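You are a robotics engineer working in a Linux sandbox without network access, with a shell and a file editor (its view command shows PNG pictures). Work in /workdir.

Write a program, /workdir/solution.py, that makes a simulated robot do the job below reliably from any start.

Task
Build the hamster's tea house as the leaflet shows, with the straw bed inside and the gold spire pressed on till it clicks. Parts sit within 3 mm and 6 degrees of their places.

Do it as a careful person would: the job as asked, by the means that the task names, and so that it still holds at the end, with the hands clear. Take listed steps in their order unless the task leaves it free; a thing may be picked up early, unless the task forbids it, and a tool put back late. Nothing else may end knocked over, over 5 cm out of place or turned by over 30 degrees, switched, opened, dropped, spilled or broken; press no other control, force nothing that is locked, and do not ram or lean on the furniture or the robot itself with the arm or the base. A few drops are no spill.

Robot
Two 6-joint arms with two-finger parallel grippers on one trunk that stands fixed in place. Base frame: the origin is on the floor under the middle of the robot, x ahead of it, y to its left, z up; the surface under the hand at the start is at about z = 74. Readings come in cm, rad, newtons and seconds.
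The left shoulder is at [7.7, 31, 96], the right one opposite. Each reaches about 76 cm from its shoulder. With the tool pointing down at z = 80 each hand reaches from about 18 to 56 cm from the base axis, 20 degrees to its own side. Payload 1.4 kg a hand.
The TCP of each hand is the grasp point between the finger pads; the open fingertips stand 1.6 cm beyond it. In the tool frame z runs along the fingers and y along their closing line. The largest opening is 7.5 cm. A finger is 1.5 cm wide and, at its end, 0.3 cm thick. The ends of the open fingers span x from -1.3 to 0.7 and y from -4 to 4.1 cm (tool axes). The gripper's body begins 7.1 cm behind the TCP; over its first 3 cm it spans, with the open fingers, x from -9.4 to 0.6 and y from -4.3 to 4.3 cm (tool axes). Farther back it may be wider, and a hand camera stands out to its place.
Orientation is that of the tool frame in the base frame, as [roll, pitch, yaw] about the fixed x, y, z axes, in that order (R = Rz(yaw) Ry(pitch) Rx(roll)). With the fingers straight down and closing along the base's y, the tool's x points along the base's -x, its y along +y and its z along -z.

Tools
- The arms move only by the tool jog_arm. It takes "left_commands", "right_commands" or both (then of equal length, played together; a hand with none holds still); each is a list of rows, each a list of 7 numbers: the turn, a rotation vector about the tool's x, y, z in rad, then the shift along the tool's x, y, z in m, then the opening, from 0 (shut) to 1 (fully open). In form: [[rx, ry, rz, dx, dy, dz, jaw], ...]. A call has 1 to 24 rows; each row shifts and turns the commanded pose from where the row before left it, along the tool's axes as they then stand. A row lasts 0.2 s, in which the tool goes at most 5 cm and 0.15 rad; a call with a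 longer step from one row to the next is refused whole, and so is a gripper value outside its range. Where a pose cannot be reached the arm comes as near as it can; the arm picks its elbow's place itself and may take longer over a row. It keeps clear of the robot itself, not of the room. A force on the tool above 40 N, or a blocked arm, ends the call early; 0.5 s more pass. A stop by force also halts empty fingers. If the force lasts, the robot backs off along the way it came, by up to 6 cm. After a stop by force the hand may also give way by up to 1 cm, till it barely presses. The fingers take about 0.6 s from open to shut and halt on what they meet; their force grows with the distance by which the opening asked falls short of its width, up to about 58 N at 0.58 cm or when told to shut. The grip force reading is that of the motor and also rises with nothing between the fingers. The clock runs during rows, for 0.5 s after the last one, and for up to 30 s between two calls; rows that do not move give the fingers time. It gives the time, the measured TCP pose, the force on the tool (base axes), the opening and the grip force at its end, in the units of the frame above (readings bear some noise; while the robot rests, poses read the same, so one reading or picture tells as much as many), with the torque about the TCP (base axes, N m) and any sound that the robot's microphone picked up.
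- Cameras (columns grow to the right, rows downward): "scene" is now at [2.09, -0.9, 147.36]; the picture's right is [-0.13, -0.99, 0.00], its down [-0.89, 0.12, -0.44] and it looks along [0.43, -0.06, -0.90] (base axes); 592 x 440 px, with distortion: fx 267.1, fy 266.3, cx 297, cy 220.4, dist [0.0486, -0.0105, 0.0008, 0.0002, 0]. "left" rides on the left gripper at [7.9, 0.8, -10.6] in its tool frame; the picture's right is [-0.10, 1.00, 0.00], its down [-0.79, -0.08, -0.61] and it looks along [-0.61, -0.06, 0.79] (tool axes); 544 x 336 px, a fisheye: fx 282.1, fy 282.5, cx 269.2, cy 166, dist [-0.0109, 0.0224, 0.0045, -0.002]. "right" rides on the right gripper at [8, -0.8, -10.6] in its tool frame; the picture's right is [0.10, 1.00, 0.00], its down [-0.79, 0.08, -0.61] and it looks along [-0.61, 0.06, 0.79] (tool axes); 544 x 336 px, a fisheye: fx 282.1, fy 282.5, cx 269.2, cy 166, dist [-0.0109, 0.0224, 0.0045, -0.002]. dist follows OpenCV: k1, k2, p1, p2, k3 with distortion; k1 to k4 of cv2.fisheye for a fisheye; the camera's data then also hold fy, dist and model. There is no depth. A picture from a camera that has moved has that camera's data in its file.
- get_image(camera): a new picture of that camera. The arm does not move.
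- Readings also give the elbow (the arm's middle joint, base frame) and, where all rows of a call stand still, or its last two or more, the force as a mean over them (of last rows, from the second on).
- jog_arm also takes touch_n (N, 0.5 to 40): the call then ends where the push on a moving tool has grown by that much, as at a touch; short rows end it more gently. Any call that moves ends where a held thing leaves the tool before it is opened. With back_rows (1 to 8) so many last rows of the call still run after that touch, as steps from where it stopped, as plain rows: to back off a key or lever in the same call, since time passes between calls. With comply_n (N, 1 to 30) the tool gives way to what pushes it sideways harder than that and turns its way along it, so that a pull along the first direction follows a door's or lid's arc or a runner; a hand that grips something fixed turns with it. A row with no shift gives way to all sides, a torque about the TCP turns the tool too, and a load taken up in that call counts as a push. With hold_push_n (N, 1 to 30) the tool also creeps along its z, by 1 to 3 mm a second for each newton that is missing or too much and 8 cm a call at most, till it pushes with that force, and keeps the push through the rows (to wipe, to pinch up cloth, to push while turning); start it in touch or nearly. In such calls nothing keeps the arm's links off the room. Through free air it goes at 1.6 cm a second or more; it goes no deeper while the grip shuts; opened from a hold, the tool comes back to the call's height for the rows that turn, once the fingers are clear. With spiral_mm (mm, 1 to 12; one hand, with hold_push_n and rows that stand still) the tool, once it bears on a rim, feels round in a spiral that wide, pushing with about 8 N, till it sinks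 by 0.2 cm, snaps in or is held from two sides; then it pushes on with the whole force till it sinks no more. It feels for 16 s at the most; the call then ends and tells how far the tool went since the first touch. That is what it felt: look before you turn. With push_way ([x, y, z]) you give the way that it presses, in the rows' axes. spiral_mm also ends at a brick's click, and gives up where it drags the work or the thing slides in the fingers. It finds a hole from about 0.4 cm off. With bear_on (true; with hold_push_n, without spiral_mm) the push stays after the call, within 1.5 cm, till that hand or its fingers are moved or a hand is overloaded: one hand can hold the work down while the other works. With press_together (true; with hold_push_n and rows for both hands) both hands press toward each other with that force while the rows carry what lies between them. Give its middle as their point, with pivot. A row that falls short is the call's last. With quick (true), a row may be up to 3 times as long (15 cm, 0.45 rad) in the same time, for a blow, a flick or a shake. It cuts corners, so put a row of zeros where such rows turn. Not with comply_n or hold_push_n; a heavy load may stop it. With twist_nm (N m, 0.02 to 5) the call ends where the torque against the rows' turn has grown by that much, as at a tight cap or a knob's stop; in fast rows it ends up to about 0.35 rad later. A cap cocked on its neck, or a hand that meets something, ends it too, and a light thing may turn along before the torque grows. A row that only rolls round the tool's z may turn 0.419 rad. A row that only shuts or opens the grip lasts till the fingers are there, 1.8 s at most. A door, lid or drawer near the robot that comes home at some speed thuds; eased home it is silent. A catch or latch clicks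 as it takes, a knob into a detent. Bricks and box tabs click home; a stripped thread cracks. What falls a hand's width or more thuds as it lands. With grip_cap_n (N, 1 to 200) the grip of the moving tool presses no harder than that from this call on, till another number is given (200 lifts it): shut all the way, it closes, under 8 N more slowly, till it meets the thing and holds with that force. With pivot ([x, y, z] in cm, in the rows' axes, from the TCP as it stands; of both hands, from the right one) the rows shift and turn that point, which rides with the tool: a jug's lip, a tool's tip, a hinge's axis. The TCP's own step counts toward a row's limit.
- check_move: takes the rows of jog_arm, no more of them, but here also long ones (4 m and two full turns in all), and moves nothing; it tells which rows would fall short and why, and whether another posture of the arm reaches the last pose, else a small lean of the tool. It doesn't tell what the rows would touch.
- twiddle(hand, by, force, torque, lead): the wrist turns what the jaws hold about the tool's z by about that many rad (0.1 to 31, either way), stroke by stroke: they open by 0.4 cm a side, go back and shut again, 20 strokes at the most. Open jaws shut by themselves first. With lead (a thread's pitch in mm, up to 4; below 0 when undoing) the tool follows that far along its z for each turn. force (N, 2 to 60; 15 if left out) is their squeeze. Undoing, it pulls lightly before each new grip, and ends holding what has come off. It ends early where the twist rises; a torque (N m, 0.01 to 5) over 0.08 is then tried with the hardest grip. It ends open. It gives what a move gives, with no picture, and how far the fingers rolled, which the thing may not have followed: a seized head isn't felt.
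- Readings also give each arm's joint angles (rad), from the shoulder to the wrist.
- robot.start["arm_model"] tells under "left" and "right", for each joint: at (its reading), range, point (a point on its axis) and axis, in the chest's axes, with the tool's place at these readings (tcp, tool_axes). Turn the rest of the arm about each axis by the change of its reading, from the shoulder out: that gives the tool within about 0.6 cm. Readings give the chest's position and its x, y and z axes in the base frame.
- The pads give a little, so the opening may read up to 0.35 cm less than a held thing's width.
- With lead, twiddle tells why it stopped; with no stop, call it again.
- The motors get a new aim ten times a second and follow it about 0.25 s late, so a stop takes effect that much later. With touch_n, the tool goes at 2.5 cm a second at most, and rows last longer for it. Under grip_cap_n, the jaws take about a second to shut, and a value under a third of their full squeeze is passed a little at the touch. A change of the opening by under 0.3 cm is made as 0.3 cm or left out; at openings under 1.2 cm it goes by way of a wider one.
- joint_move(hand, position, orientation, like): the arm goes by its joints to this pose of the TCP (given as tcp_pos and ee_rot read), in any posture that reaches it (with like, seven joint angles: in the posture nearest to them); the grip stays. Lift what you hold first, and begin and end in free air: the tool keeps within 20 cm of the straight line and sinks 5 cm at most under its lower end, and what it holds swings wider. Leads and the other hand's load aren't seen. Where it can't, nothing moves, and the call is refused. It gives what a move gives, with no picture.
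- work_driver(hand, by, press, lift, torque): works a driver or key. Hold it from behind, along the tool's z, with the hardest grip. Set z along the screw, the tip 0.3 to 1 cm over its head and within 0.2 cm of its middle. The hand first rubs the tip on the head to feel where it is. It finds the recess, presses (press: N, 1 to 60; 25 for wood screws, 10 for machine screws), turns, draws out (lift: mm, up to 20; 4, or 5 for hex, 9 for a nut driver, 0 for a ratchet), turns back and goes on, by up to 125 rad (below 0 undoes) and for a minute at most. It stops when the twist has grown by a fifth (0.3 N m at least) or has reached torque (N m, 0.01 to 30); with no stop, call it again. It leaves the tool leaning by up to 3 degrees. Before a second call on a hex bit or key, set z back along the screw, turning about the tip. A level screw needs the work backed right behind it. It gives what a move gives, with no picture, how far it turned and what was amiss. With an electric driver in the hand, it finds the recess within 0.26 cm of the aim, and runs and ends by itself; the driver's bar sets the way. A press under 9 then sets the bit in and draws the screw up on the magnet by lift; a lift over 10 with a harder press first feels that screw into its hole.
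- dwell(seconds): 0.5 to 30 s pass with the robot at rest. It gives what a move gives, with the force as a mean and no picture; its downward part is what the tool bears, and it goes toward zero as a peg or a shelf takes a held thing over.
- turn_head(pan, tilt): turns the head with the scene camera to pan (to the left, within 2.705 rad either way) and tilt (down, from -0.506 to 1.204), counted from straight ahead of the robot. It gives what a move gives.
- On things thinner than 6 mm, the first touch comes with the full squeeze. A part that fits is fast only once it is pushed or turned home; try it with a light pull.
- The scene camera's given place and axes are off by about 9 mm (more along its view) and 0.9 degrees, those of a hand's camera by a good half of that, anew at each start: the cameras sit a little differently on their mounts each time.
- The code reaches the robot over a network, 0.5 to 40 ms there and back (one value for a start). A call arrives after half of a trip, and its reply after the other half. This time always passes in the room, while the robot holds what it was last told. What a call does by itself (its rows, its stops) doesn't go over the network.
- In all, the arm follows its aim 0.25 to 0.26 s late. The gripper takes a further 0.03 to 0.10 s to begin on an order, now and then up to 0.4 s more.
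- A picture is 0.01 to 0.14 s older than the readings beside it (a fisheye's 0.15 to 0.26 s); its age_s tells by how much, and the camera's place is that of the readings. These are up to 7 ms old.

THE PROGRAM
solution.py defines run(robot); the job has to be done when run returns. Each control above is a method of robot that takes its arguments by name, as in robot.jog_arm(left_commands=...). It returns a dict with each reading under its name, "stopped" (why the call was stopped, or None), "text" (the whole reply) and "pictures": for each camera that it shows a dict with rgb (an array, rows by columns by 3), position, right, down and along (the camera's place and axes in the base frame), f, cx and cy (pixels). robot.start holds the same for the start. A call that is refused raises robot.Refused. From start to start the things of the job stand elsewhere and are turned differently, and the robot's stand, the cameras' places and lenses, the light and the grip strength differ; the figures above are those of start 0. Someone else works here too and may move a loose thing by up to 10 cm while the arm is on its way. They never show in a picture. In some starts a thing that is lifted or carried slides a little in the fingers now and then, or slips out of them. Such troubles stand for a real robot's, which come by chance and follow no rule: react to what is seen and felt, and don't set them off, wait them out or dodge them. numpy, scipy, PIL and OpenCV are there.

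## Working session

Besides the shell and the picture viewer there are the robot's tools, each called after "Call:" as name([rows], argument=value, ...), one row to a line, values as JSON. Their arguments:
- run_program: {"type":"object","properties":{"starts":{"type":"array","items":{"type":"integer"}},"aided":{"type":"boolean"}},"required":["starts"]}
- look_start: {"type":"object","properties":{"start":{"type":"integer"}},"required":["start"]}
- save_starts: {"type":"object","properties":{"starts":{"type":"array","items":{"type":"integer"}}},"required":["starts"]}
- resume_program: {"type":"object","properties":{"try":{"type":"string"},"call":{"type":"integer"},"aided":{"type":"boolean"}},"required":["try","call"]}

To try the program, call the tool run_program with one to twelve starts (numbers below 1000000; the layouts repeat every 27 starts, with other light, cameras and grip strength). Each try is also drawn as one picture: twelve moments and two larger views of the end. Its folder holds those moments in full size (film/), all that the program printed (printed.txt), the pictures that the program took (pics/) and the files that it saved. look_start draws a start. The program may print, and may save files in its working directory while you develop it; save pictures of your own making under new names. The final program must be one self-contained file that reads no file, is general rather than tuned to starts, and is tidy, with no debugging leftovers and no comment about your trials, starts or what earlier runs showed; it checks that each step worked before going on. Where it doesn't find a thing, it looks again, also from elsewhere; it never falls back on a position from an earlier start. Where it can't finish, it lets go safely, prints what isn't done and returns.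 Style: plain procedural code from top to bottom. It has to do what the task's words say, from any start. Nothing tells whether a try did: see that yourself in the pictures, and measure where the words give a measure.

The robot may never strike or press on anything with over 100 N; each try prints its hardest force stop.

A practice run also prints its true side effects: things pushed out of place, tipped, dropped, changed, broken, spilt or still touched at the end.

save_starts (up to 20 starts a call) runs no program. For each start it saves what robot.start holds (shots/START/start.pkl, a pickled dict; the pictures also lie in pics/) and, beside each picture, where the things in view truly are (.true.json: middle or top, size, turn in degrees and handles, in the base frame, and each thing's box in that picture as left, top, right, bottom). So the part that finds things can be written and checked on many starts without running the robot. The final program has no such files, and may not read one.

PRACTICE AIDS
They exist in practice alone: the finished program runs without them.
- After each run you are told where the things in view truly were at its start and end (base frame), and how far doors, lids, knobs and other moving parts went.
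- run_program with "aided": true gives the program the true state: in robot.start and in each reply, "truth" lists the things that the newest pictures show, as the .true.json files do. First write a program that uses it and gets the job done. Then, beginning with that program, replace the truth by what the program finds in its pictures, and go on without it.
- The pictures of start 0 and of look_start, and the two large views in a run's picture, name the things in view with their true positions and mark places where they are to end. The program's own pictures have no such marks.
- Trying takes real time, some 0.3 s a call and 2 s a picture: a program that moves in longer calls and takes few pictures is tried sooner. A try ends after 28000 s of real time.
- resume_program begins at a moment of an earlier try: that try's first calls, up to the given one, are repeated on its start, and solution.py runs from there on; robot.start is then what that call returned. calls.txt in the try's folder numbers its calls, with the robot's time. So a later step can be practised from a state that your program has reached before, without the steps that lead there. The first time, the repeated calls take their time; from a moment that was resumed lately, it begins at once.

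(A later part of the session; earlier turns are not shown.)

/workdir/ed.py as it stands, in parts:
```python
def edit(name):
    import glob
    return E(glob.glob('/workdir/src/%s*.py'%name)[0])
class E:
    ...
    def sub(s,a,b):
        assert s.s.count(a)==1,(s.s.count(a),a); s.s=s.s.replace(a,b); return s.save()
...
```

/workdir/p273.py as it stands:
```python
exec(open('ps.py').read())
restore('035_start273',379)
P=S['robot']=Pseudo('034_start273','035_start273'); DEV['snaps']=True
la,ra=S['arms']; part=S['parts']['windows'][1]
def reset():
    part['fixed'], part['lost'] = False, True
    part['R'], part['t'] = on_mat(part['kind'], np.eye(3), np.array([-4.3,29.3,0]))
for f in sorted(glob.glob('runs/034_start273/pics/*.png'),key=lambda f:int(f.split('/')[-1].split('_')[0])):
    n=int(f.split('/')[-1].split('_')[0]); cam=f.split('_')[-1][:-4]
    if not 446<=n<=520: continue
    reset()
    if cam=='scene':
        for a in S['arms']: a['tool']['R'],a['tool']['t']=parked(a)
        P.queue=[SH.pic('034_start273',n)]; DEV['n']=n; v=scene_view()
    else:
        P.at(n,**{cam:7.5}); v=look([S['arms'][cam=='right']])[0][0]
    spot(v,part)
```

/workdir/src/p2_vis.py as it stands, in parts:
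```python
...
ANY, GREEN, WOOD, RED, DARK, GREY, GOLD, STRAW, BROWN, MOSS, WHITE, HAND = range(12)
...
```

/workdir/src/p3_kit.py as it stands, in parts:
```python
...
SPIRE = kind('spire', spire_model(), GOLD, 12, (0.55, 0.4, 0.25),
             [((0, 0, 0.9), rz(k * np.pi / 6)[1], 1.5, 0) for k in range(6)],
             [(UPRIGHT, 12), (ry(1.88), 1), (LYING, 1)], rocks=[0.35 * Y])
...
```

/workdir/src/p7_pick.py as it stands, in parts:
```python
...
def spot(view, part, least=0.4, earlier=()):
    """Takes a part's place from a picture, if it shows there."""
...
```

```bash
cd /workdir && cat src/p7_pick.py src/p8_place.py
```

```text
# ---------------------------------------------------------------- picking up

FULL_GRIP = 200  # the cap that leaves the fingers all their force, as pressing needs


def spot(view, part, least=0.4, earlier=()):
    """Takes a part's place from a picture, if it shows there."""
    before = part['R'], part['t']
    if find_in(view, part, earlier) > least:
        part['fixed'], part['lost'] = False, False
        return True
    part['R'], part['t'] = before
    return False


def eye_on(part, point, slopes, across=None):
    """Brings a free hand to where its camera sees a point. Gives the arm, or None if there is no such place."""
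    for arm in sorted(free_arms(), key=lambda arm: -arm['side'] * point[1]):
        pose = viewpoint(arm, point + lathe((2, 0.5), n=6), obstacles(part), (24, 28, 33), slopes, across)
        if pose is not None and route(arm, pose) is not None:
            travel(arm, pose)
            set_jaws(arm, 7.5)
            return arm
    return None


def view_of(part, point, slopes=(75, 60, 45), across=None):
    """A view of a point of the table, or None. It keeps its place when the hand moves on."""
    arm = eye_on(part, point, slopes, across)
    if arm is None:
        return None
    view = look([arm])[0][0]
    attach(view, None)
    return view


def glance(part, point, again=True):
    """Looks for a part near a point; one that shows only at the picture's side gets a second look."""
    view = view_of(part, point)
    if view is None or not spot(view, part, 0.45):
        return False
    return not again or np.linalg.norm(middle_of(part) - point) < 7 or glance(part, middle_of(part), False)


def size_up(part):
    """Looks at a lying spire from its side and from above: one line of sight does not tell whether its tip is down."""
    views = [view_of(part, middle_of(part), slopes, part['R'][:, 2]) for slopes in ((25, 35, 45), (85, 75, 65))]
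    return None not in views and spot(views[1], part, 0.45, views[:1])


def locate(part):
    """Finds a part anew: the head's camera gives a hint, and the hands' cameras search the table from there."""
    for arm in S['arms']:
        park(arm)
    hint = middle_of(part)
    if spot(scene_view(), part, 0.15) and glance(part, middle_of(part)):
        return
    points = [np.array([x, y, 0.0]) for x in (-12, 11) for y in (-42, -26, -9, 9, 26, 42)]
    for point in [hint * [1, 1, 0]] + sorted(points, key=lambda point: np.linalg.norm(point - hint)):
        if glance(part, point):
            return
    part['lost'] = True
    raise Trouble('the %s is nowhere to be seen' % part['kind']['name'])


def hidden(view, part):
    """Whether other things keep most of a part from a camera."""
    return len(outline(view, sights(), [part])['point']) < 0.25 * len(outline(view, [part], [part])['point'])


def recheck(arm, part, thorough):
    """Looks at a part from the hand over it, and all round it if it is not quite there. Tells whether its place is known."""
    if part['fixed']:
        views, share = look([arm], part, leeway((0.08, 0.15, 0.03), (1, 3, 2)), part['t'] + 0.5 * Z)
        return share > 0.3 or spot(views[0], part)
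    views, share = look([arm], part, resting_spread(part, 0.3, 4), middle_of(part))
    if share > 0.5 and not thorough or hidden(views[0], part):
        return not thorough
    return spot(views[0], part) or share > 0.35


def nearest_turn(part, hold, pose):
    """Renames the part's like sides so that the hold comes nearest to a pose of the tool. Gives the hold's pose."""
    turns = part['kind']['turns']
    part['R'] = max((part['R'] @ rz(2 * np.pi * k / turns) for k in range(turns)), key=lambda R: np.trace(R @ hold[0] @ pose[0].T))
    return chain(world(part), hold)


def lift_neighbour(part, seats):
    """Where a part in its holder is in the way of a loose part, one hand holds it aside. Gives the other hand's grip."""
    waiting, ways = [thing for thing in S['things'][2:] if thing['fixed'] and not thing['built']], []
    for neighbour in waiting if not part['fixed'] and len(free_arms()) == 2 else ():
        home = neighbour['t']
        if np.linalg.norm(home - part['t']) < 14:
            neighbour['t'] = home - 50 * Z
            plan, neighbour['t'] = plan_move(part, seats, 1, []), home
            if plan is not None and any_grip(dict(neighbour, arms=[other(plan['arm'])], **{'for': neighbour})):
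                ways.append((plan, neighbour))
    if not ways:
        return None
    plan, neighbour = min(ways, key=lambda way: way[0]['cost'])
    neighbour.update(arms=[other(plan['arm'])], holder=seats_at(neighbour['kind'], world(neighbour), 1.0))
    try:
        park(pick(neighbour, neighbour['holder']))
    finally:
        del neighbour['arms']
    return plan


def approach(part, seats):
    """Brings a hand close over the part and looks, till the part lies as the grip was planned for."""
    for attempt in range(6):
        if part['lost'] or not (attempt or part['fixed'] or any_grip(part)):
            locate(part)
        thorough = not size_up(part) if part['kind'] is SPIRE and part['R'][2, 2] < 0.9 else attempt == 0
        plan = plan_move(part, seats, 2, []) or plan_draw(part) or lift_neighbour(part, seats)
        if plan is None:
            part['lost'] = not part['fixed']
            raise Trouble('there is no way to grip the ' + part['kind']['name'])
        arm, planned = plan['arm'], chain(world(part), plan['hold'])
        log('plan', arm['name'], plan['cost'], 'open', plan['opening'], 'lean', degrees_between(planned[0][:, 2], -Z), show(planned), 'to', show(plan['seat']), plan['seat'][2:])  #D
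        part['failures'].append((arm, planned[0]))
        set_jaws(arm, plan['opening'])
        travel(arm, lifted(planned, 4))
        for close in (False, True):
            part['lost'] = not recheck(arm, part, thorough and not close)
            pose = nearest_turn(part, plan['hold'], planned)
            moved = difference(pose, planned, FINGER_END * Z)
            if part['lost'] or np.linalg.norm(moved[:3]) > 0.7 or np.linalg.norm(moved[3:]) > 0.15:
                break
            if close:
                return plan
            glide(arm, lifted(pose, 1.8), 1.0)
        if attempt == 0 or not part['lost']:
            part['failures'].pop()
    raise Trouble('the %s does not lie still' % part['kind']['name'])


def grasp(part, plan):
    """Goes down on the part and shuts the fingers, which square it up between them."""
    arm, goal = plan['arm'], chain(world(part), plan['hold'])
    trim(arm, lifted(goal, 1.5), FINGER_END * Z, (0.15, 0.5, 2, 2))
    glide(arm, lifted(goal, 0.4), 0.7)
    trim(arm, goal, FINGER_END * Z, (0.1, 0.1, 1.5, 1.5))
    log('grasp miss', difference(goal, world(arm['tool']), FINGER_END * Z))  #D
    arm['width'] = plan['width']
    set_jaws(arm, 0, grip_cap_n=20 if part['kind'] is BED else FULL_GRIP if part['kind'] is SPIRE and plan['seat'][2] else 35)
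    log('gap', arm['gap'], 'force', S['reply'][arm['name'] + '_grip_force'])  #D
    if not holding(arm):
        raise Trouble('the fingers have missed the ' + part['kind']['name'])
    part['from'] = (*world(part), part['fixed'])
    attach(part, arm['tool'])
    point = part['R'] @ plan['point'] + part['t']
    part['R'] = rotm(np.cross(part['R'] @ plan['hold'][0][:, 1], Y)) @ part['R']
    part['t'] = point * [1, 0, 1] - part['R'] @ plan['point']
    arm['held'], arm['bound'], part['fixed'] = part, plan['seat'], False


def expect_level(part):
    """A part that is left on the mat at a slight tilt will settle upright."""
    up = part['R'][:, 2]
    if up[2] > 0.75:
        level = rotm(unit(np.cross(up, Z)) * np.radians(degrees_between(up, Z))) @ part['R']
        part['R'], part['t'] = on_mat(part['kind'], level, middle_of(part) * [1, 1, 0])


def draw_out(part, plan):
    """Sets the fingertips to a part and draws it a little way."""
    arm, pose, tips = plan['arm'], chain(world(part), plan['hold']), FINGER_END * Z
    trim(arm, lifted(pose, 1.2), tips, (0.07, 0.2, 2, 2))
    trim(arm, lifted(pose, 0.7), tips, (0.1, 0.1, 2, 2))
    trim(arm, lifted(pose, 0.3), tips, (0.07, 0.07, 2, 2))
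    trim(arm, pose, tips, (0.12, 0.05, 3, 3), 5)
    log('astride', difference(pose, world(arm['tool']), tips), S['reply'][arm['name'] + '_contact_force'])  #D
    S['robot'].get_image(camera=arm['name'])  #D
    for share in np.linspace(0, 1, 7)[1:] ** 1.5:
        trim(arm, drawn(pose, share * plan['way']), tips, (0.08 + 0.15 * share, 0.08, 3, 3), 4)
        log('drawn', difference(pose, world(arm['tool']), tips), S['reply'][arm['name'] + '_contact_force'])  #D
        S['robot'].get_image(camera=arm['name'])  #D
    rest(arm)
    rise(arm, 4, 0.5)
    part['t'], part['failures'] = part['t'] + 0.7 * plan['way'], []
    expect_level(part)
    part['lost'] = not recheck(arm, part, True)


def pick(part, seats):
    """Takes a part up. Gives the arm, which is bound for one of the seats or for a place on the way."""
    for _ in range(4):
        plan = approach(part, seats)
        if 'way' not in plan:
            grasp(part, plan)
            rise(plan['arm'], 3.5, 0.5)
            return plan['arm']
        draw_out(part, plan)
    raise Trouble('the %s cannot be drawn clear' % part['kind']['name'])


# ---------------------------------------------------------------- putting in place

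SHOULDER = np.eye(6)[1]
STIFFNESS = np.array([80, 80, 80, 10, 10, 10]) * 100.0  # N cm per rad


def over(arm, seat, height=0.0):
    """The tool's pose that has the held part at this height over the seat."""
    return chain(lifted(seat, height), undo((arm['held']['R'], arm['held']['t'])))


def lead_point(arm):
    """The point of the held part that meets the seat first, in the tool's frame."""
    return arm['held']['R'] @ arm['held']['kind']['entry'] + arm['held']['t']


def height_over(arm, seat):
    return -difference(over(arm, seat), world(arm['tool']), lead_point(arm))[2]


def seat_for(arm, seats):
    """The seat that is easiest to reach with the part as it is held, or None."""
    part = arm['held']
    costs = [strain(arm, over(arm, seat), seat[2] + HOVER) + 0.8 * seat[3] for seat in seats]
    for k in np.argsort(costs)[:40]:
        there = node(*seats[k][:2], part['model'])
        if costs[k] < np.inf and finger_room(arm, over(arm, seats[k]), there, arm['width'], obstacles(part))[0] < np.inf:
            return seats[k]
    return None


def watch(arm, seat):
    """Brings the other hand to where its camera sees the held part go into the seat, across the holder's own view."""
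    part, watcher = arm['held'], other(arm)
    sort = part['kind']
    if watcher['held'] is not None:
        return [arm]
    poses = [over(arm, seat, height) for height in (0, seat[2] + HOVER)]
    entry = seat[1] + sort['entry'] + seat[2] * Z
    points = entry + np.array([[x, y, z] for x in SIGNS for y in SIGNS for z in (0.3, 1.5)]) * [sort['span'], sort['span'], 1]
    pose = viewpoint(watcher, points, obstacles(part) + arm['fingers'] + arm['body'], (24, 28, 33, 39, 46, 53),
                     (35, 25, 45, 55, 15, 5), entry - world(arm['eye'])[1], [joints_for(arm, pose)[0] for pose in poses])
    log('watch', pose and show(pose))  #D
    if pose is None:
        return [arm]
    travel(watcher, pose)
    if watcher['gap'] < 6:
        set_jaws(watcher, 7.5)
    return [arm, watcher]


def look_at_load(arms, scale):
    """Finds how the part sits between the pads, where it may have slid or swivelled."""
    part = arms[0]['held']
    spread = leeway((0.2, 0.04, 0.2), (0.8, 2 if part['kind'] is SPIRE else 4, 3 if part['kind'] is TOP_ROOF else 0.8))
    return look(arms, part, scale * spread, Z, 4 + 8 * scale)[0]


def on_arc(arm, seat, height):
    """The tool's pose at a height over a seat's mouth, on the arc by which the shoulder alone lowers the part into it."""
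    q = joints_for(arm, over(arm, seat, seat[2] - 0.05))[0]
    rate = difference(tool_pose(arm, q + 1e-3 * SHOULDER), tool_pose(arm, q), lead_point(arm))[2] * 1e3
    return tool_pose(arm, q + (height + 0.05) / rate * SHOULDER)


def line_up(arms, seat, height, coarse):
    """Brings the held part to a height over its seat's mouth, as the cameras see it."""
    arm = arms[0]
    slack = np.array([0.09 if coarse else 0.06, 0.2, 1.0, np.clip(4 / arm['held']['kind']['span'], 0.6, 2)])
    for turn in range(6):
        goal, point = over(arm, seat, seat[2] + height) if coarse else on_arc(arm, seat, height), lead_point(arm)
        log('line up', coarse, turn, difference(goal, world(arm['tool']), point) * [1, 1, 1, 57, 57, 57])  #D
        if turn and not joint_step(arm, goal, point, 1.5 * slack).any():
            return
        if joints_for(arm, over(arm, seat, seat[2] + height))[1] < 0.2:
            raise Trouble('the seat is out of reach with this grip')
        if turn == 0 and height_over(arm, seat) > seat[2] + height + 1:
            glide(arm, lifted(goal, 0.3), 0.8)
        trim(arm, goal, point, slack * [1, 1, 1.3, 1] if turn else slack * [1.6, 1, 0.7, 1])
        look_at_load(arms, 0.4)
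    if np.linalg.norm(difference(goal, world(arm['tool']), lead_point(arm))[:2]) > 0.4:
        raise Trouble('the %s cannot be lined up' % arm['held']['kind']['name'])


def lower(arm, seat):
    """Lets the held part down, by small taps till it has entered the seat or they fail, and then with a light push.
    Gives the height at which it has come to rest."""
    point, stick = lead_point(arm), arm['stick'].copy()
    stalled, least = 0, np.inf
    while stalled < 9:
        height = height_over(arm, seat)
        stalled, least = stalled + 1 if height > least - 0.03 else 0, min(least, height)
        log('  lower', height, difference(over(arm, seat), world(arm['tool']), point) * [1, 1, 1, 57, 57, 57], 'F', S['reply'][arm['name'] + '_contact_force'])  #D
        if height < 0.03:
            break
        if height > seat[2] - 0.25:
            step = joint_step(arm, on_arc(arm, seat, height - seat[2] - 0.14), point, (0.09, 0.05, 2, 2))
            if stalled < 4:
                tap(arm, step)
            else:
                nudge(arm, step + 0.004 * SHOULDER, 2.0)
        else:
            goal = over(arm, seat, max(height - (0.35 if height > seat[2] - 0.8 or height < 1 else 0.8), -0.15))
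            nudge(arm, joint_step(arm, goal, point, (0.15, 0.1, 1.5, 1.5)), 2.0)
    arm['stick'] = stick
    return height


def clicked():
    return 'snap' in S['heard'] or 'click' in S['heard']


def unhand(arm):
    """Opens the fingers where they are."""
    part, arm['held'] = arm['held'], None
    rest(arm)
    if part is not None:
        attach(part, None)
    set_jaws(arm, max(arm['gap'], arm['width']) + 1.2)


def grip_firmly(arm):
    """Grips a part that stands in its seat anew, if the hold is weak or so low that the fingers would bear on its base."""
    part = arm['held']
    R, t = world(part)
    lowest = ((hand_points(arm, arm['q'], arm['gap'])[0] - t) @ R[:, 2]).min()
    log('lowest', lowest, S['reply'][arm['name'] + '_grip_force'])  #D
    if lowest < 0.2 or S['reply'][arm['name'] + '_grip_force'] < 42:
        unhand(arm)
        trim(arm, lifted(world(arm['tool']), max(0.55 - lowest, 0)), FINGER_END * Z, (0.08, 0.1, 2, 2))
        attach(part, arm['tool'])
        arm['held'] = part
        set_jaws(arm, 0, grip_cap_n=FULL_GRIP)
        log('gap', arm['gap'], 'force', S['reply'][arm['name'] + '_grip_force'])  #D


def press(arm, seat):
    """Pushes the held part straight down, harder and harder, till it clicks or more gives way than the arm's own play."""
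    part = arm['held']
    stood = world(part)
    grip_firmly(arm)
    for force in range(4, 36, 2):
        give = -force * joint_slopes(arm, lead_point(arm))[2] / STIFFNESS
        if (clicked() or height_over(arm, seat) < -0.7 - 0.04 * force
                or not command(arm, [arm['q'] + give + np.clip(give, -FRICTION, FRICTION)] * 2)):
            break
        log('  press', force, height_over(arm, seat), difference(over(arm, seat), world(arm['tool']), lead_point(arm)) * [1, 1, 1, 57, 57, 57], 'F', S['reply'][arm['name'] + '_contact_force'], clicked())  #D
    rest(arm)
    if height_over(arm, seat) < 0:
        part['R'], part['t'] = chain(undo(world(arm['tool'])), (stood[0], np.r_[stood[1][:2], seat[1][2]]))


def insert(arms, seat):
    """Lines the held part up and lowers it. Where it catches on the rim, it is lifted and tried a little to the side."""
    arm, S['heard'], mouth = arms[0], '', seat[2]
    pins = arm['held']['kind']['pins'] * (mouth > 1)
    for aside in [np.zeros(3)] * 2 + list(lathe((0.08, 0), n=6)[[0, 3, 1, 4, 2, 5]]):
        aimed = (seat[0], seat[1] + aside, mouth, seat[3])
        if pins:
            line_up(arms, aimed, pins + 0.4, True)
        line_up(arms, aimed, 0.45, False)
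        lower(arm, aimed)
        look_at_load(arms, 0.4)
        height = height_over(arm, seat)
        log('lowered', height, difference(seat, world(arm['held'])) * [1, 1, 1, 57, 57, 57])  #D
        for _ in range(2 if arm['held']['kind'] is SPIRE and height < seat[2] - 0.12 else 0):
            if not clicked():
                press(arm, seat)
        if clicked() if arm['held']['kind'] is SPIRE else height < np.interp(seat[2], (0.3, 1, 7), (0.18, 0.35, 0.7)):
            return
        mouth = np.clip(height, seat[2], seat[2] + 0.3)
        rise(arm, max(mouth + pins + 1 - height, 0.5), 0.5)
        anchor(arm)
        look_at_load(arms, 1)
    raise Trouble('the %s does not go in' % arm['held']['kind']['name'])


def let_go(arm):
    unhand(arm)
    rise(arm, 4, 0.8)


def set_down(arm, seat):
    """Puts the held part on the mat."""
    part = arm['held']
    look_at_load([arm], 1)
    glide(arm, over(arm, seat, 0.8), 0.8)
    trim(arm, over(arm, seat, 0.5), lead_point(arm), (0.3, 0.2, 1.5, 3))
    lower(arm, seat)
    let_go(arm)
    expect_level(part)
    if not recheck(arm, part, True):
        raise Trouble('the %s has rolled away' % part['kind']['name'])


def sits(arms, part, seat):
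    """Whether the cameras see a part in its place, and not stuck on its way down."""
    home = part['R'], part['t'] = lifted(seat, -seat[3])
    views, share = look(arms, part, leeway(0.1, 1.2), home[1])
    for height in np.arange(seat[3], 0.3, -0.4):
        best, part['R'], part['t'] = dict(part), *lifted(home, height)
        stuck = fit_widening(part, views, [part], leeway(0.12, 1.2), part['t'], 6, 3, (1,))
        log('  stuck at', height, stuck, part['t'][2] - home[1][2])  #D
        if stuck > max(share + 0.1, 0.6):
            share = stuck
        else:
            part.update(best)
    miss = difference(home, world(part))
    log('placed', share, miss * [1, 1, 1, 57, 57, 57])  #D
    part['fixed'] = share > 0.3
    return share > 0.3 and np.linalg.norm(miss[:3]) < 0.28 and np.degrees(np.linalg.norm(miss[3:])) < 4


def stays(arms, part, seat):
    """Whether a part that has been let go sits in its place, as the hands see it from where they are or from elsewhere."""
    if sits(arms, part, seat):
        return True
    top = seat[1] + (part['model']['hi'][:, 2].max() - seat[3]) * Z
    for slopes in ((50, 40, 60), (25, 35, 15)):
        arm = eye_on(part, top, slopes, seat[0][:, 1])
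        if arm is not None and sits([arm], part, seat):
            return True
    return False


def place(arm, seat, base):
    """Takes the held part to a seat, which is on the board or on a base, and sees that it stays there."""
    part = arm['held']
    travel(arm, over(arm, seat, seat[2] + HOVER))
    if not seat[2]:
        return set_down(arm, seat)
    arms = watch(arm, seat)
    views = look_at_load(arms, 1)
    if base is not None:
        on_base = chain(undo(world(base)), seat)
        fit_widening(base, views, [base], leeway((0.1, 0.1, 0.05), (0.5, 0.5, 1)), base['t'], 6, 3, (1,))
        seat = (*chain(world(base), on_base), *seat[2:])
    try:
        insert(arms, seat)
    except Trouble:
        if holding(arm):  # otherwise the part may yet have dropped into its seat
            raise
    let_go(arm)
    if not stays(arms, part, seat):
        raise Trouble('the %s has not stayed in its place' % part['kind']['name'])
    if part['kind'] is SPIRE and not clicked():
        raise Trouble('the spire has not clicked')
```

```bash
cd /workdir && cat src/p9_job.py src/dev.py; cat build.py; cat lim.py; cat ps.py; cat off.py
```

```text
# ---------------------------------------------------------------- the job

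def new_part(sort, at=None):
    """A part in its holder, or one that has yet to be found."""
    part = node(t=(0, 0, -50) if at is None else at, model=sort['model'])
    part.update(kind=sort, fixed=at is not None, lost=at is None, built=False, failures=[])
    S['things'].append(part)
    return part


def set_board(board):
    """Takes the board's pose in the robot's frame into each arm's faults."""
    R, t = undo(board)
    S['backdrop'] = [node(R, t, CHEST)]  # what could be mistaken for parts
    for arm in S['arms']:
        arm['fault'][0], arm['fault'][6:9] = rotv(R)[2], R @ arm['foot'] + t - arm['foot']
    take_readings(S['reply'])


def set_up(robot):
    S.update(robot=robot, reply=robot.start, heard='', gain={}, scene=node(), room=[node(model=TABLE), node(model=ROOM_WALL)],
             arms=[new_arm(robot.start, 'left', 1), new_arm(robot.start, 'right', -1)],
             things=[dict(node(model=model), fixed=True) for model in (board_model(), floor_model())])
    S['parts'] = dict(
        bed=[new_part(BED)], posts=[new_part(POST, at) for at in POST_HOLDERS],
        paper=[new_part(LONG_WALL, PAPER_HOLDER)], doorway=[new_part(LONG_WALL, DOOR_HOLDER)],
        windows=[new_part(SHORT_WALL, at) for at in WINDOW_HOLDERS], railings=[new_part(RAIL, at) for at in RAIL_HOLDERS],
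        wide_roof=[new_part(WIDE_ROOF)], storey=[new_part(STOREY)], top_roof=[new_part(TOP_ROOF)], spire=[new_part(SPIRE)])
    set_board((np.eye(3), np.array([45, 0, MAT_HEIGHT])))


def survey():
    """Finds the board and tells the hands where they are."""
    first = [make_view(S['robot'].start['pictures'][arm['name']], arm['name'], arm['eye']) for arm in S['arms']]
    for arm in S['arms']:
        anchor(arm)
        set_jaws(arm, 7.5)
        if not follow(arm, paced(straight(arm, world(arm['tool']), parked(arm)), 3.5)):
            raise Trouble('the %s arm was stopped' % arm['name'])
    for pan, tilt in ((0, 1.05), (0.3, 0.9), (-0.3, 0.9), (0, 0.7)):
        S['robot'].turn_head(pan=pan, tilt=tilt)
        S['robot'].dwell(seconds=0.5)
        board = find_board(S['robot'].get_image(camera='scene')['pictures']['scene'])
        if board is not None:
            break
    else:
        raise Trouble('the mat with the kit is not to be seen')
    set_board(board)
    find_leaflet(scene_view())
    for arm, start_view in zip(S['arms'], first):
        for y in (4, 14, -4):
            travel(arm, viewpoint(arm, np.array([[0, y * arm['side'], DECK]]), [], (32, 35), (70, 60, 50)))
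            rest(arm, 3)
            if calibrate(arm, [start_view, take_view(arm['name'], arm['eye'])]) > 0.6 and look([arm])[0][0]['share'] > 0.3:
                break
        else:
            raise Trouble('the %s hand does not recognise the board' % arm['name'])
        park(arm)


def take_stock():
    """Notes where the loose parts lie. What the head's camera does not show plainly, a hand's camera looks for."""
    view, loose = scene_view(), [S['parts'][name][0] for name in ('wide_roof', 'top_roof', 'storey', 'bed', 'spire')]
    unsure = [part for part in loose if not spot(view, part, 0.6)]
    snap([view], outline(view, sights(), S['things'], 3), 'scene')  #D
    for part in unsure:
        try:
            locate(part)
        except Trouble as trouble:
            print('Left for later:', trouble)


def steps():
    """The leaflet's steps: a part, what it goes on (the board if nothing is named), its turn and place on that, and how deep."""
    parts = S['parts']
    todo = [(parts['bed'][0], None, 0, (MIDDLE, 0, DECK), 0.3)]
    todo += [(post, None, 0, at, 1.0) for post, at in zip(parts['posts'], POST_HOLES)]
    todo += [(wall, None, np.pi / 2, (MIDDLE, y, DECK), 7.2) for wall, y in zip(parts['windows'], (-SIDE, SIDE))]
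    todo += [(parts['doorway'][0], None, 0, (FRONT, 0, DECK), 7.2), (parts['paper'][0], None, 0, (BACK, 0, DECK), 7.2)]
    todo += [(rail, None, 0, (VERANDA, y, 0.2), 1.0) for rail, y in zip(parts['railings'], (5, -5))]
    return todo + [(parts['wide_roof'][0], None, 0, (MIDDLE, 0, DECK + 6.55), 1.0),
                   (parts['storey'][0], parts['wide_roof'][0], 0, (0, 0, 1.2), 1.7),
                   (parts['top_roof'][0], parts['storey'][0], 0, (0, 0, 2.8), 0.8),
                   (parts['spire'][0], parts['top_roof'][0], 0, (0, 0, 4.2), 0.9)]


def resting_places(part):
    return [seat for _, seats in stations(part)[:100] for seat in seats]


def recover():
    """After a step has gone wrong: draws the hands up, and gives up a part that is no longer between the fingers."""
    for arm in S['arms']:
        part = arm['held']
        if part is not None and holding(arm):
            rise(arm, 2, 0.8)
        elif part is not None or arm['jaw'] == 0:
            let_go(arm)
            if part is not None and np.linalg.norm((part['t'] - part['from'][1])[:2]) < 1:
                part['R'], part['t'], part['fixed'] = part['from']
            elif part is not None:
                (part['R'], part['t']), part['lost'] = on_mat(part['kind'], part['R'], part['t'] * [1, 1, 0]), True


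def put_back(part):
    """Returns to its holder what has been held aside for a part."""
    for arm in S['arms']:
        if arm['held'] is not None and arm['held'] is not part:
            bring(arm['held'], arm['held']['holder'])


def bring(part, seats, base=None):
    """Brings a part to one of the seats, by way of others where it has to be gripped anew."""
    setbacks, upset = 0, False
    for _ in range(14):
        try:
            if upset:
                recover()
                upset = False
            arm = next((arm for arm in S['arms'] if arm['held'] is part), None)
            if arm is None:
                put_back(part)
                arm = pick(part, seats)
            else:
                look_at_load([arm], 1)
                seat = None if setbacks in (3, 6) else seat_for(arm, seats)
                arm['bound'] = seat or seat_for(arm, resting_places(part)) or arm['bound']
            arrived = any(np.array_equal(arm['bound'][1], seat[1]) for seat in seats)
            place(arm, arm['bound'], base if arrived else None)
            part['failures'] = []
            if arrived:
                break
        except Trouble as trouble:
            log('TROUBLE', trouble)  #D
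            setbacks, upset = setbacks + 1, True
            if setbacks > 7:
                raise
    else:
        raise Trouble('the %s cannot be brought to its place' % part['kind']['name'])
    put_back(part)


def lay_down(arm):
    """Lets go of a part safely: in a holder or on a free spot if one can be reached, else on what lies under it."""
    part = arm['held']
    seat = seat_for(arm, resting_places(part))
    try:
        if seat is not None:
            place(arm, seat, None)
    except Trouble:
        recover()
    if arm['held'] is not None:
        R, t = world(part)
        points = part['kind']['skin'] @ R.T + t
        air = (points[:, 2] - ground(t, 2 * part['kind']['radius'], obstacles(part))(points)).min()
        glide(arm, lifted(world(arm['tool']), 0.2 - air), 0.8)
        let_go(arm)


def empty_hands():
    for arm in S['arms']:
        if arm['held'] is not None:
            lay_down(arm)


def clear_the_way(part, later):
    """Moves a loose part to a free place now, if the house, the mat or the later parts will be in the way of gripping it."""
    things, S['things'] = S['things'], S['things'][:2] + [node(model=HOUSE)] + later
    hemmed_in = not part['lost'] and any_grip(part, 16) is None
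    S['things'] = things
    log('hemmed in', part['kind']['name'], hemmed_in)  #D
    try:
        if hemmed_in and resting_places(part):
            bring(part, resting_places(part))
    except Trouble as trouble:
        print('Left for later:', trouble)
        recover()
        empty_hands()


def install(part, base, yaw, at, depth):
    """A wall is let go before it is quite down. It slides the rest of the way, and only if it runs in both grooves."""
    pose = chain(world(base or node()), (rz(yaw), np.array(at, float)))
    drops = (2, 3, 4.5) if depth > 5 else (0,)
    bring(part, [seat for drop in drops for seat in seats_at(part['kind'], pose, depth, drop)], base)
    part['built'] = True


def withdraw():
    """Leaves both hands empty and clear of the work."""
    for action in (recover, empty_hands, lambda: park(S['arms'][0]), lambda: park(S['arms'][1])):
        try:
            action()
        except (Trouble, S['robot'].Refused) as trouble:
            print('While withdrawing:', trouble)


def run(robot):
    robot = Recorder(robot)  #D
    cv2.setNumThreads(1)
    set_up(robot)
    try:
        survey()
        take_stock()
        checkpoint('surveyed')  #D
        late = [step[0] for step in steps()[-3:]]
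        for k in (2, 1, 0):
            clear_the_way(late[k], late[k + 1:])
        for step in steps():
            S['next'] = sum(step[0]['built'] for step in steps()); checkpoint('step %d %s' % (S['next'], step[0]['kind']['name']))  #D
            install(*step)
        print('The tea house is built.')
    except (Trouble, robot.Refused) as trouble:
        log(traceback.format_exc())  #D
        print('Stopped: %s. Not in place: %s.' % (trouble, ', '.join(step[0]['kind']['name'] for step in steps() if not step[0]['built'])))
    withdraw()
    view = scene_view(); snap([view], outline(view, sights(), S['things'], 3), 'end'); checkpoint('end')  #D


# ---- development aids (never in the final file)
import time, pickle, io, base64, os, traceback
np.set_printoptions(precision=2, suppress=True, linewidth=200)
DEV = dict(n=0, rec=[], t=0, t0=time.time(), cpu0=time.process_time(), out=None, snaps=True, dir='.')
def log(*a):
    if DEV['out'] is None: DEV['out'] = open(os.path.join(DEV['dir'], 'log.txt'), 'w')
    DEV['out'].write('[%d] ' % DEV['n'] + ' '.join('%.2f' % x if isinstance(x, (float, np.floating)) else str(x) for x in a) + '\n'); DEV['out'].flush()
def _names():
    out = {}
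    for k, v in globals().items():
        if k.isupper() and k not in ('S', 'DEV'):
                out[k] = v
                if 'model' in v: out[k + '.model'] = v['model']
            elif isinstance(v, list) and v and isinstance(v[0], dict):
                for i, w in enumerate(v): out['%s.%d' % (k, i)] = w
    return out
def dumps(x):
    ids = {id(v): k for k, v in _names().items()}
    class P(pickle.Pickler):
        def persistent_id(s, o): return ids.get(id(o))
    b = io.BytesIO(); P(b).dump(x); return b.getvalue()
def loads(b):
    names = _names()
    class U(pickle.Unpickler):
        def persistent_load(s, k): return names[k]
    return U(io.BytesIO(b)).load()
def slim(r):
    r = {k: v for k, v in r.items() if k not in ('arm_model',)}
    r['pictures'] = {c: {k: v for k, v in p.items() if k != 'rgb'} for c, p in (r.get('pictures') or {}).items()}
    return r
def checkpoint(label):
    log('=====', label, 'robot t', DEV['t'], 'real', time.time() - DEV['t0'], 'cpu', time.process_time() - DEV['cpu0'])
    if DEV['snaps']:
        st = {k: v for k, v in S.items() if k not in ('robot', 'views')}; st['reply'] = slim(st['reply'])
        open(os.path.join(DEV['dir'], 'ck_%04d.pkl' % DEV['n']), 'wb').write(dumps(st))
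        flush()
def flush():
    if DEV.get('looks'): pickle.dump(DEV['looks'], open(os.path.join(DEV['dir'], 'looks.pkl'), 'wb'))
    if DEV['rec']: pickle.dump(DEV['rec'], open(os.path.join(DEV['dir'], 'rec.pkl'), 'wb'))
class Recorder:
    def __init__(s, robot):
        s.r = robot; s.start = robot.start; s.Refused = robot.Refused
        DEV['rec'].append((DEV['n'], 'start', {}, slim(robot.start)))
    def __getattr__(s, name):
        def call(**k):
            DEV['n'] += 1
            if time.time() - DEV['t0'] > DEV.get('limit', 3300): raise TimeoutError('dev limit')
            try: r = getattr(s.r, name)(**k)
            except s.Refused as e:
                DEV['rec'].append((DEV['n'], name, k, str(e))); log('REFUSED', name, e); raise
            DEV['rec'].append((DEV['n'], name, k, slim(r))); DEV['t'] = r.get('t', DEV['t'])
            if r.get('truth'): DEV['truth'] = r['truth']
            return r
        return call
def overlay(view, lines, job=0, sc=2):
    im = cv2.resize(np.clip(view['rgb'], 0, 255).astype('u1')[..., ::-1], None, fx=sc, fy=sc, interpolation=cv2.INTER_CUBIC)
    if lines is not None:
        for i in np.flatnonzero(lines['job'] == job) if 'job' in lines else range(len(lines['pixel'])):
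            p = (lines['pixel'][i] + .5) * sc - .5
            c = (255, 255, 0) if 'met' not in lines else (0, 255, 0) if lines['met'][i] else (255, 0, 255) if lines['clear'][i] else (255, 100, 0)
            cv2.circle(im, (int(round(p[0] * 16)), int(round(p[1] * 16))), 14, c, -1, cv2.LINE_AA, 4)
    return im[::-1, ::-1].copy() if view['lens']['model'] == 'fisheye' else im
def snap(views, lines, label=''):
    if DEV['snaps']:
        DEV.setdefault('looks', []).append((DEV['n'], [world(v) for v in views], [(t['kind']['name'] if 'kind' in t else '', *world(t), t['parent'] is not None) for t in sights()], dict(S['gain'])))
        for j, v in enumerate(views):
            cv2.imwrite(os.path.join(DEV['dir'], 'o_%04d_%s%d.jpg' % (DEV['n'], label, j)), overlay(v, lines, j), [1, 80])
def show(pose):
    return 't %s r %s' % (pose[1].round(2), np.degrees(rotv(pose[0])).round(1))
"""build.py [final] | [resume RUN CALL] [extra files]: makes solution.py from src/"""
import glob,sys,re,base64
def source(final=False,extra=()):
    out=[]
    for f in sorted(glob.glob('/workdir/src/p*.py')):
        s=open(f).read()
        if final: s=''.join(l for l in s.splitlines(True) if not l.rstrip().endswith('#D'))
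        out.append(s.rstrip('\n')+'\n\n\n')
        if not final and 'p1_' in f: out.append(open('/workdir/src/dev.py').read()+'\n\n')
    for f in extra: out.append(open(f).read()+'\n\n')
    return ''.join(out).rstrip('\n')+'\n'
if __name__=='__main__':
    a=sys.argv[1:]
    if a[:1]==['final']: s=source(True)
    elif a[:1]==['resume']:
        ck=glob.glob('runs/%s*/ck_%04d.pkl'%(a[1],int(a[2])))[0]
        s=source(False,a[3:])+"\nDEV['resume'] = %r; DEV['n'] = %d\n"%(base64.b64encode(open(ck,'rb').read()),int(a[2]))
    else: s=source(False,a)
    open('solution.py','w').write(s); compile(s,'solution.py','exec'); print(len(s.splitlines()),'lines')
DEV['limit'] = 12000
# pseudo replay of a try without a log, on the state of a logged try at the same start
exec(open('off.py').read())
import show as SH
class Pseudo:
    class Refused(Exception): pass
    def __init__(s,run,ref):
        s.run=run; s.queue=[]; rec=load_rec(ref); st=rec[0][2]
        s.mount={n:chain(undo(read_pose(st,n)),camera_pose(st['pictures'][n])) for n in ('left','right')}
        s.reply=dict(S['reply'])
    def at(s,*ns,**gaps):
        s.queue=[SH.pic(s.run,n) for n in ns]; DEV['n']=ns[0]
        for P in s.queue:
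            if P['cam']=='scene': continue
            R,t=chain(camera_pose(P),undo(s.mount[P['cam']]))
            s.reply[P['cam']+'_tcp_pos']=t; s.reply[P['cam']+'_ee_rot']=Rotation.from_matrix(R).as_euler('xyz')
        for k,g in gaps.items(): s.reply[k+'_finger_gap']=g
        s.reply.update(stopped=None,text=''); take_readings(s.reply)
    def get_image(s,camera):
        P=[p for p in s.queue if p['cam']==camera][0]; return dict(s.reply,pictures={camera:P})
    def jog_arm(s,**k): return s.reply
    joint_move=jog_arm
def log(*a):
    if not str(a[0]).startswith('    '): print('[%d]'%DEV['n'],*[np.round(x,2) if isinstance(x,(float,np.floating)) else x for x in a])
import sys,pickle,glob,json,time
import build
exec(compile(build.source(),'sol','exec'))
from show import grid
cv2.setNumThreads(1)
DEV['dir']='/workdir/v'; DEV['snaps']=False
class Start:
    class Refused(Exception): pass
    def __init__(s,n): s.start=pickle.load(open(f'shots/{n}/start.pkl','rb'))
from tl import things as truth_things
def floor_of(s):
    T=truth_things(s)
    for t in T:
        if 'floor' in t['name']: return t['centre'][:2]
    for t in T:
        if 'doorway' in t['name']: return [round(t['centre'][0]+.8,1),round(t['centre'][1]-21.5,1)]
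    for t in T:
        if 'paper' in t['name']: return [round(t['centre'][0]-5.2,1),round(t['centre'][1]-30,1)]
    p=[t['centre'] for t in T if 'railing' in t['name']]
    return [round(max(c[0] for c in p)+2.5,1),round(p[0][1]+32.5,1)]
NAMES=dict(bed='straw',wide_roof='wide',storey='storey',top_roof='pointed',spire='spire')
def true_of(s,key):
    F=np.r_[floor_of(s),75.7]
    for t in truth_things(s):
        if NAMES[key] in t['name']: return np.array(t['centre'])-F,t['yaw'],t['tilt']
class Diverged(Exception): pass
def rundir(run): return sorted(glob.glob(f"/workdir/runs/{run}*"),key=len)[0]
def load_rec(run):
    d=rundir(run); rec=pickle.load(open(d+'/rec.pkl','rb'))
    files=sorted(glob.glob(d+'/pics/*.png'),key=lambda f:int(f.split('/')[-1].split('_')[0]))
    first=[f for f in files if f.split('/')[-1].startswith('000_')]; rest_=[f for f in files if f not in first]; k=0
    for n,name,kw,r in rec:
        if isinstance(r,dict):
            for c,p in r['pictures'].items():
                if name=='start': p['file']=([f for f in first if c in f.split('/')[-1]] or [None])[0]
                elif k<len(rest_):
                    while k<len(rest_)-1 and not (c in rest_[k].split('/')[-1] and np.allclose(json.load(open(rest_[k][:-3]+'json'))['position'],p['position'])): k+=1
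                    p['file']=rest_[k]; k+=1
    return {n:(name,kw,r) for n,name,kw,r in rec}
def with_rgb(r):
    r=dict(r); r['pictures']={c:dict(p,rgb=cv2.imread(p['file'])[...,::-1].copy()) for c,p in r['pictures'].items() if p.get('file')}; return r
class Replay:
    class Refused(Exception): pass
    def __init__(s,run,n=0):
        s.rec=load_rec(run); s.start=with_rgb(s.rec[min(s.rec)][2]); DEV['n']=n
    def __getattr__(s,name):
        def call(**k):
            DEV['n']+=1
            if DEV['n'] not in s.rec or s.rec[DEV['n']][0]!=name: raise Diverged(DEV['n'],name)
            r=s.rec[DEV['n']][2]
            if isinstance(r,str): raise s.Refused(r)
            return with_rgb(r)
        return call
def restore(run,n):
    S.clear(); S.update(loads(open(rundir(run)+'/ck_%04d.pkl'%n,'rb').read())); S['robot']=Replay(run,n); return S['robot']
def view_at(n):
    """the picture of call n on the present state's camera"""
    r=with_rgb(S['robot'].rec[n][2]); c,p=list(r['pictures'].items())[0]
    return make_view(p,c,S['scene'] if c=='scene' else S['arms'][c=='right']['eye'])
import types
def replay(run,n,stop,fn):
    """replays fn from checkpoint n; gives (views,lines) of the snap at call `stop`"""
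    restore(run,n); got={}
    class Done(Exception): pass
    def sn(views,lines,label=''):
        if DEV['n']>=stop: got.update(views=views,lines=lines); raise Done
    g=globals(); old=g['snap']; g['snap']=sn
    try: fn()
    except Done: pass
    g['snap']=old
    return got['views'],got['lines']
def wire(im,view,things,sc,col=(0,255,255)):
    for th in things:
        R,t=world(th); m=th['model']
        for a,b in m['points'][m['edges']]:
            p=(project(view,np.linspace(a,b,6)@R.T+t)+.5)*sc-.5
            if view['lens']['model']=='fisheye': p=np.array(im.shape[1::-1])-1-p
            cv2.polylines(im,[np.round(p*16).astype('i4')],False,col,1,cv2.LINE_AA,4)
    return im
def nextstep(): install(*steps()[S['next']])
def pts(make,g): return np.vstack([c for c,_ in make(g)])
def bundle(G,jobs,free,keys,reach=4,sig=.3,spacing=3):
    allth={id(t):t for j in jobs for t in j[1]}.values()
    L=gather(jobs,free,reach,spacing); cols=np.zeros((len(L['job']),len(keys))); cache={}
    for j,(v,things,wanted) in enumerate(jobs):
        for k,th in enumerate(things):
            m=(L['job']==j)&(L['number']==k)
            if not m.any() or 'make' not in th: continue
            if id(th['make']) not in cache:
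                p0=pts(th['make'],G); cache[id(th['make'])]=[(pts(th['make'],{**G,key:G[key]+.01})-p0)/.01 for key in keys]
            e=th['model']['edges'][L['edge'][m]]; s=L['share'][m][:,None]; R=world(th)[0]
            for c,d in enumerate(cache[id(th['make'])]):
                if not d.any(): continue
                D=(d[e[:,0]]*(1-s)+d[e[:,1]]*s)@R.T
                cols[m,c]=((project(v,L['point'][m]+1e-3*D)-L['pixel'][m])*L['normal'][m]).sum(1)*1e3*sig
    L['slopes']=np.hstack([L['slopes'],cols])
    start=np.concatenate([t['step'] for t in free]+[np.zeros(len(keys))])
    step,firm=settle(L,start,np.zeros_like(start),(reach/2,reach/3,reach/3,reach/4))
    for k,t in enumerate(free): set_step(t,(start+step)[6*k:6*k+6])
    sd=np.sqrt(np.diag(np.linalg.inv(firm)))[6*len(free):]*sig
    for c,key in enumerate(keys): G[key]+=step[6*len(free)+c]*sig
    remake(G,allth)
    print('met',L['met'][L['clear']].mean().round(3),'rms',L['miss'][L['met']].std().round(3),' '.join('%s=%.2f(%.2f)'%(k,G[k],e) for k,e in zip(keys,sd)))
    return L
def remake(G,things):
    sh={}
    for th in things:
        if 'make' in th:
            if id(th['make']) not in sh: sh[id(th['make'])]=shape(th['make'](G))
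            th['model']=sh[id(th['make'])]
def collect(run,n,stop,fn=None):
    """replays from checkpoint n; gives frozen (n, views, things) of each look up to call `stop`"""
    restore(run,n); got=[]
    class Done(Exception): pass
    def sn(views,lines,label=''):
        th=[dict(node(*world(t),t['model']),kind=t.get('kind'),fixed=t.get('fixed'),held=t['parent'] is not None) for t in sights()]
        got.append((DEV['n'],[dict(node(*world(v)),lens=v['lens'],rgb=v['rgb'].astype('f2')) for v in views],th))
        if DEV['n']>=stop: raise Done
    g=globals(); old=g['snap']; g['snap']=sn
    try: (fn or nextstep)()
    except (Done,Diverged,Trouble) as e: print(run,n,'ended',DEV['n'],type(e).__name__,e)
    g['snap']=old
    return got
def thaw(v):
    v['rgb']=v['rgb'].astype('f4'); v['maps']=colour_maps(v['rgb']); return v
```

```bash
cd /workdir && python3 - <<'E'
from ed import edit
e=edit('p6')
e.sub("""    alike = [sort['colour'], HAND, WHITE] + [STRAW] * (sort is SPIRE) + [ANY] * (sort['colour'] == WOOD)
    known = cv2.dilate(np.isin(colour, alike).astype(np.uint8), np.ones((3, 3), np.uint8))
""","""    alike = np.isin(colour, [sort['colour'], HAND, WHITE] + [STRAW] * (sort is SPIRE))
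    if sort['colour'] == WOOD:  # it stands out against the mat alone
        alike = colour != GREEN
    known = cv2.dilate(alike.astype(np.uint8), np.ones((3, 3), np.uint8))
""")
E
cat ed.py; time python3 p273.py 2>&1 | grep find
```

```text
def edit(name):
    import glob
    return E(glob.glob('/workdir/src/%s*.py'%name)[0])
class E:
    def __init__(s,p): s.p=p; s.s=open(p).read()
    def sub(s,a,b):
        assert s.s.count(a)==1,(s.s.count(a),a); s.s=s.s.replace(a,b); return s.save()
    def span(s,a,b,new):
        i=s.s.index(a); j=s.s.index(b,i+1) if b else len(s.s); s.s=s.s[:i]+new+s.s[j:]; return s.save()
    def func(s,name,new):
        import re
        m=re.search(r'^def %s\(.*?(?=^\S|\Z)'%name,s.s,re.S|re.M) if False else None
        i=s.s.index('def %s('%name); lines=s.s[i:].split('\n'); k=1
        while k<len(lines) and (lines[k]=='' or lines[k][0]==' '): k+=1
        s.s=s.s[:i]+(new.strip('\n')+'\n\n\n' if new else '')+'\n'.join(lines[k:]); return s.save()
    def save(s): open(s.p,'w').write(s.s); return s
[446] find wall 0.57 t [-12.69  31.24   0.04] r [  0.7 -38.1  -0.5]
[451] find wall 0.0 t [-4.3 29.3  0. ] r [0. 0. 0.]
[456] find wall 0.77 t [-5.56 34.28  0.  ] r [ 0.   0.1 -1.6]
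[461] find wall 0.71 t [-5.53 34.33  0.  ] r [ 0.1  0.  -1.9]
[467] find wall 0.78 t [-5.52 34.26 -0.  ] r [ 0.2  0.  -1.7]
[472] find wall 0.43 t [-10.38  33.55   0.79] r [-12.2  -7.4 120.3]
[477] find wall 0.0 t [-4.3 29.3  0. ] r [0. 0. 0.]
[482] find wall 0.85 t [-5.5  34.32  0.  ] r [ 0.  -0.  -1.5]
[488] find wall 0.0 t [-4.3 29.3  0. ] r [0. 0. 0.]
[493] find wall 0.41 t [-11.99  27.88   0.18] r [-90.2  52.9  90.2]
[498] find wall 0.46 t [-11.78  26.03  -0.01] r [ -0.1  -0.1 109.3]
[503] find wall 0.39 t [-6.31 31.87  1.07] r [ -0.    0.  134.8]
[509] find wall 0.0 t [-4.3 29.3  0. ] r [0. 0. 0.]
[515] find wall 0.0 t [-4.3 29.3  0. ] r [0. 0. 0.]
[520] find wall 0.39 t [-5.27 33.07  1.07] r [  0.  -0. 105.]
real	0m17.656s
user	0m18.953s
sys	0m0.399s
```

```bash
cd /workdir && python3 - <<'E'
from ed import edit
e=edit('p7')
e.sub("""    if view is None or not spot(view, part, 0.45):""","""    if view is None or not spot(view, part, 0.6 if part['kind']['colour'] == WOOD else 0.45):""")
E
cp -r src src_042 && python3 build.py final && python3 chk.py; python3 build.py lim.py; cat sm.sh
```

```text
2170 lines
unused top: ['run']
max line 139
2282 lines
#!/bin/bash
# sm.sh RUN : calls per step and troubles
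for d in runs/$1*; do echo -n "${d##*start}: "; awk '/=====/{n=substr($1,2)+0; if(p!="") printf "%d%s ", n-p, (k>1?"(x" k ")":""); p=n; k=0} /\] lowered/{k++} /TROUBLE|STOP|REFUSED/{t=t "\n      " substr($0,1,110)} END{print "| real " r t} /===== end/{r=$(NF-2)}' $d/log.txt | head -${2:-8}; done
```

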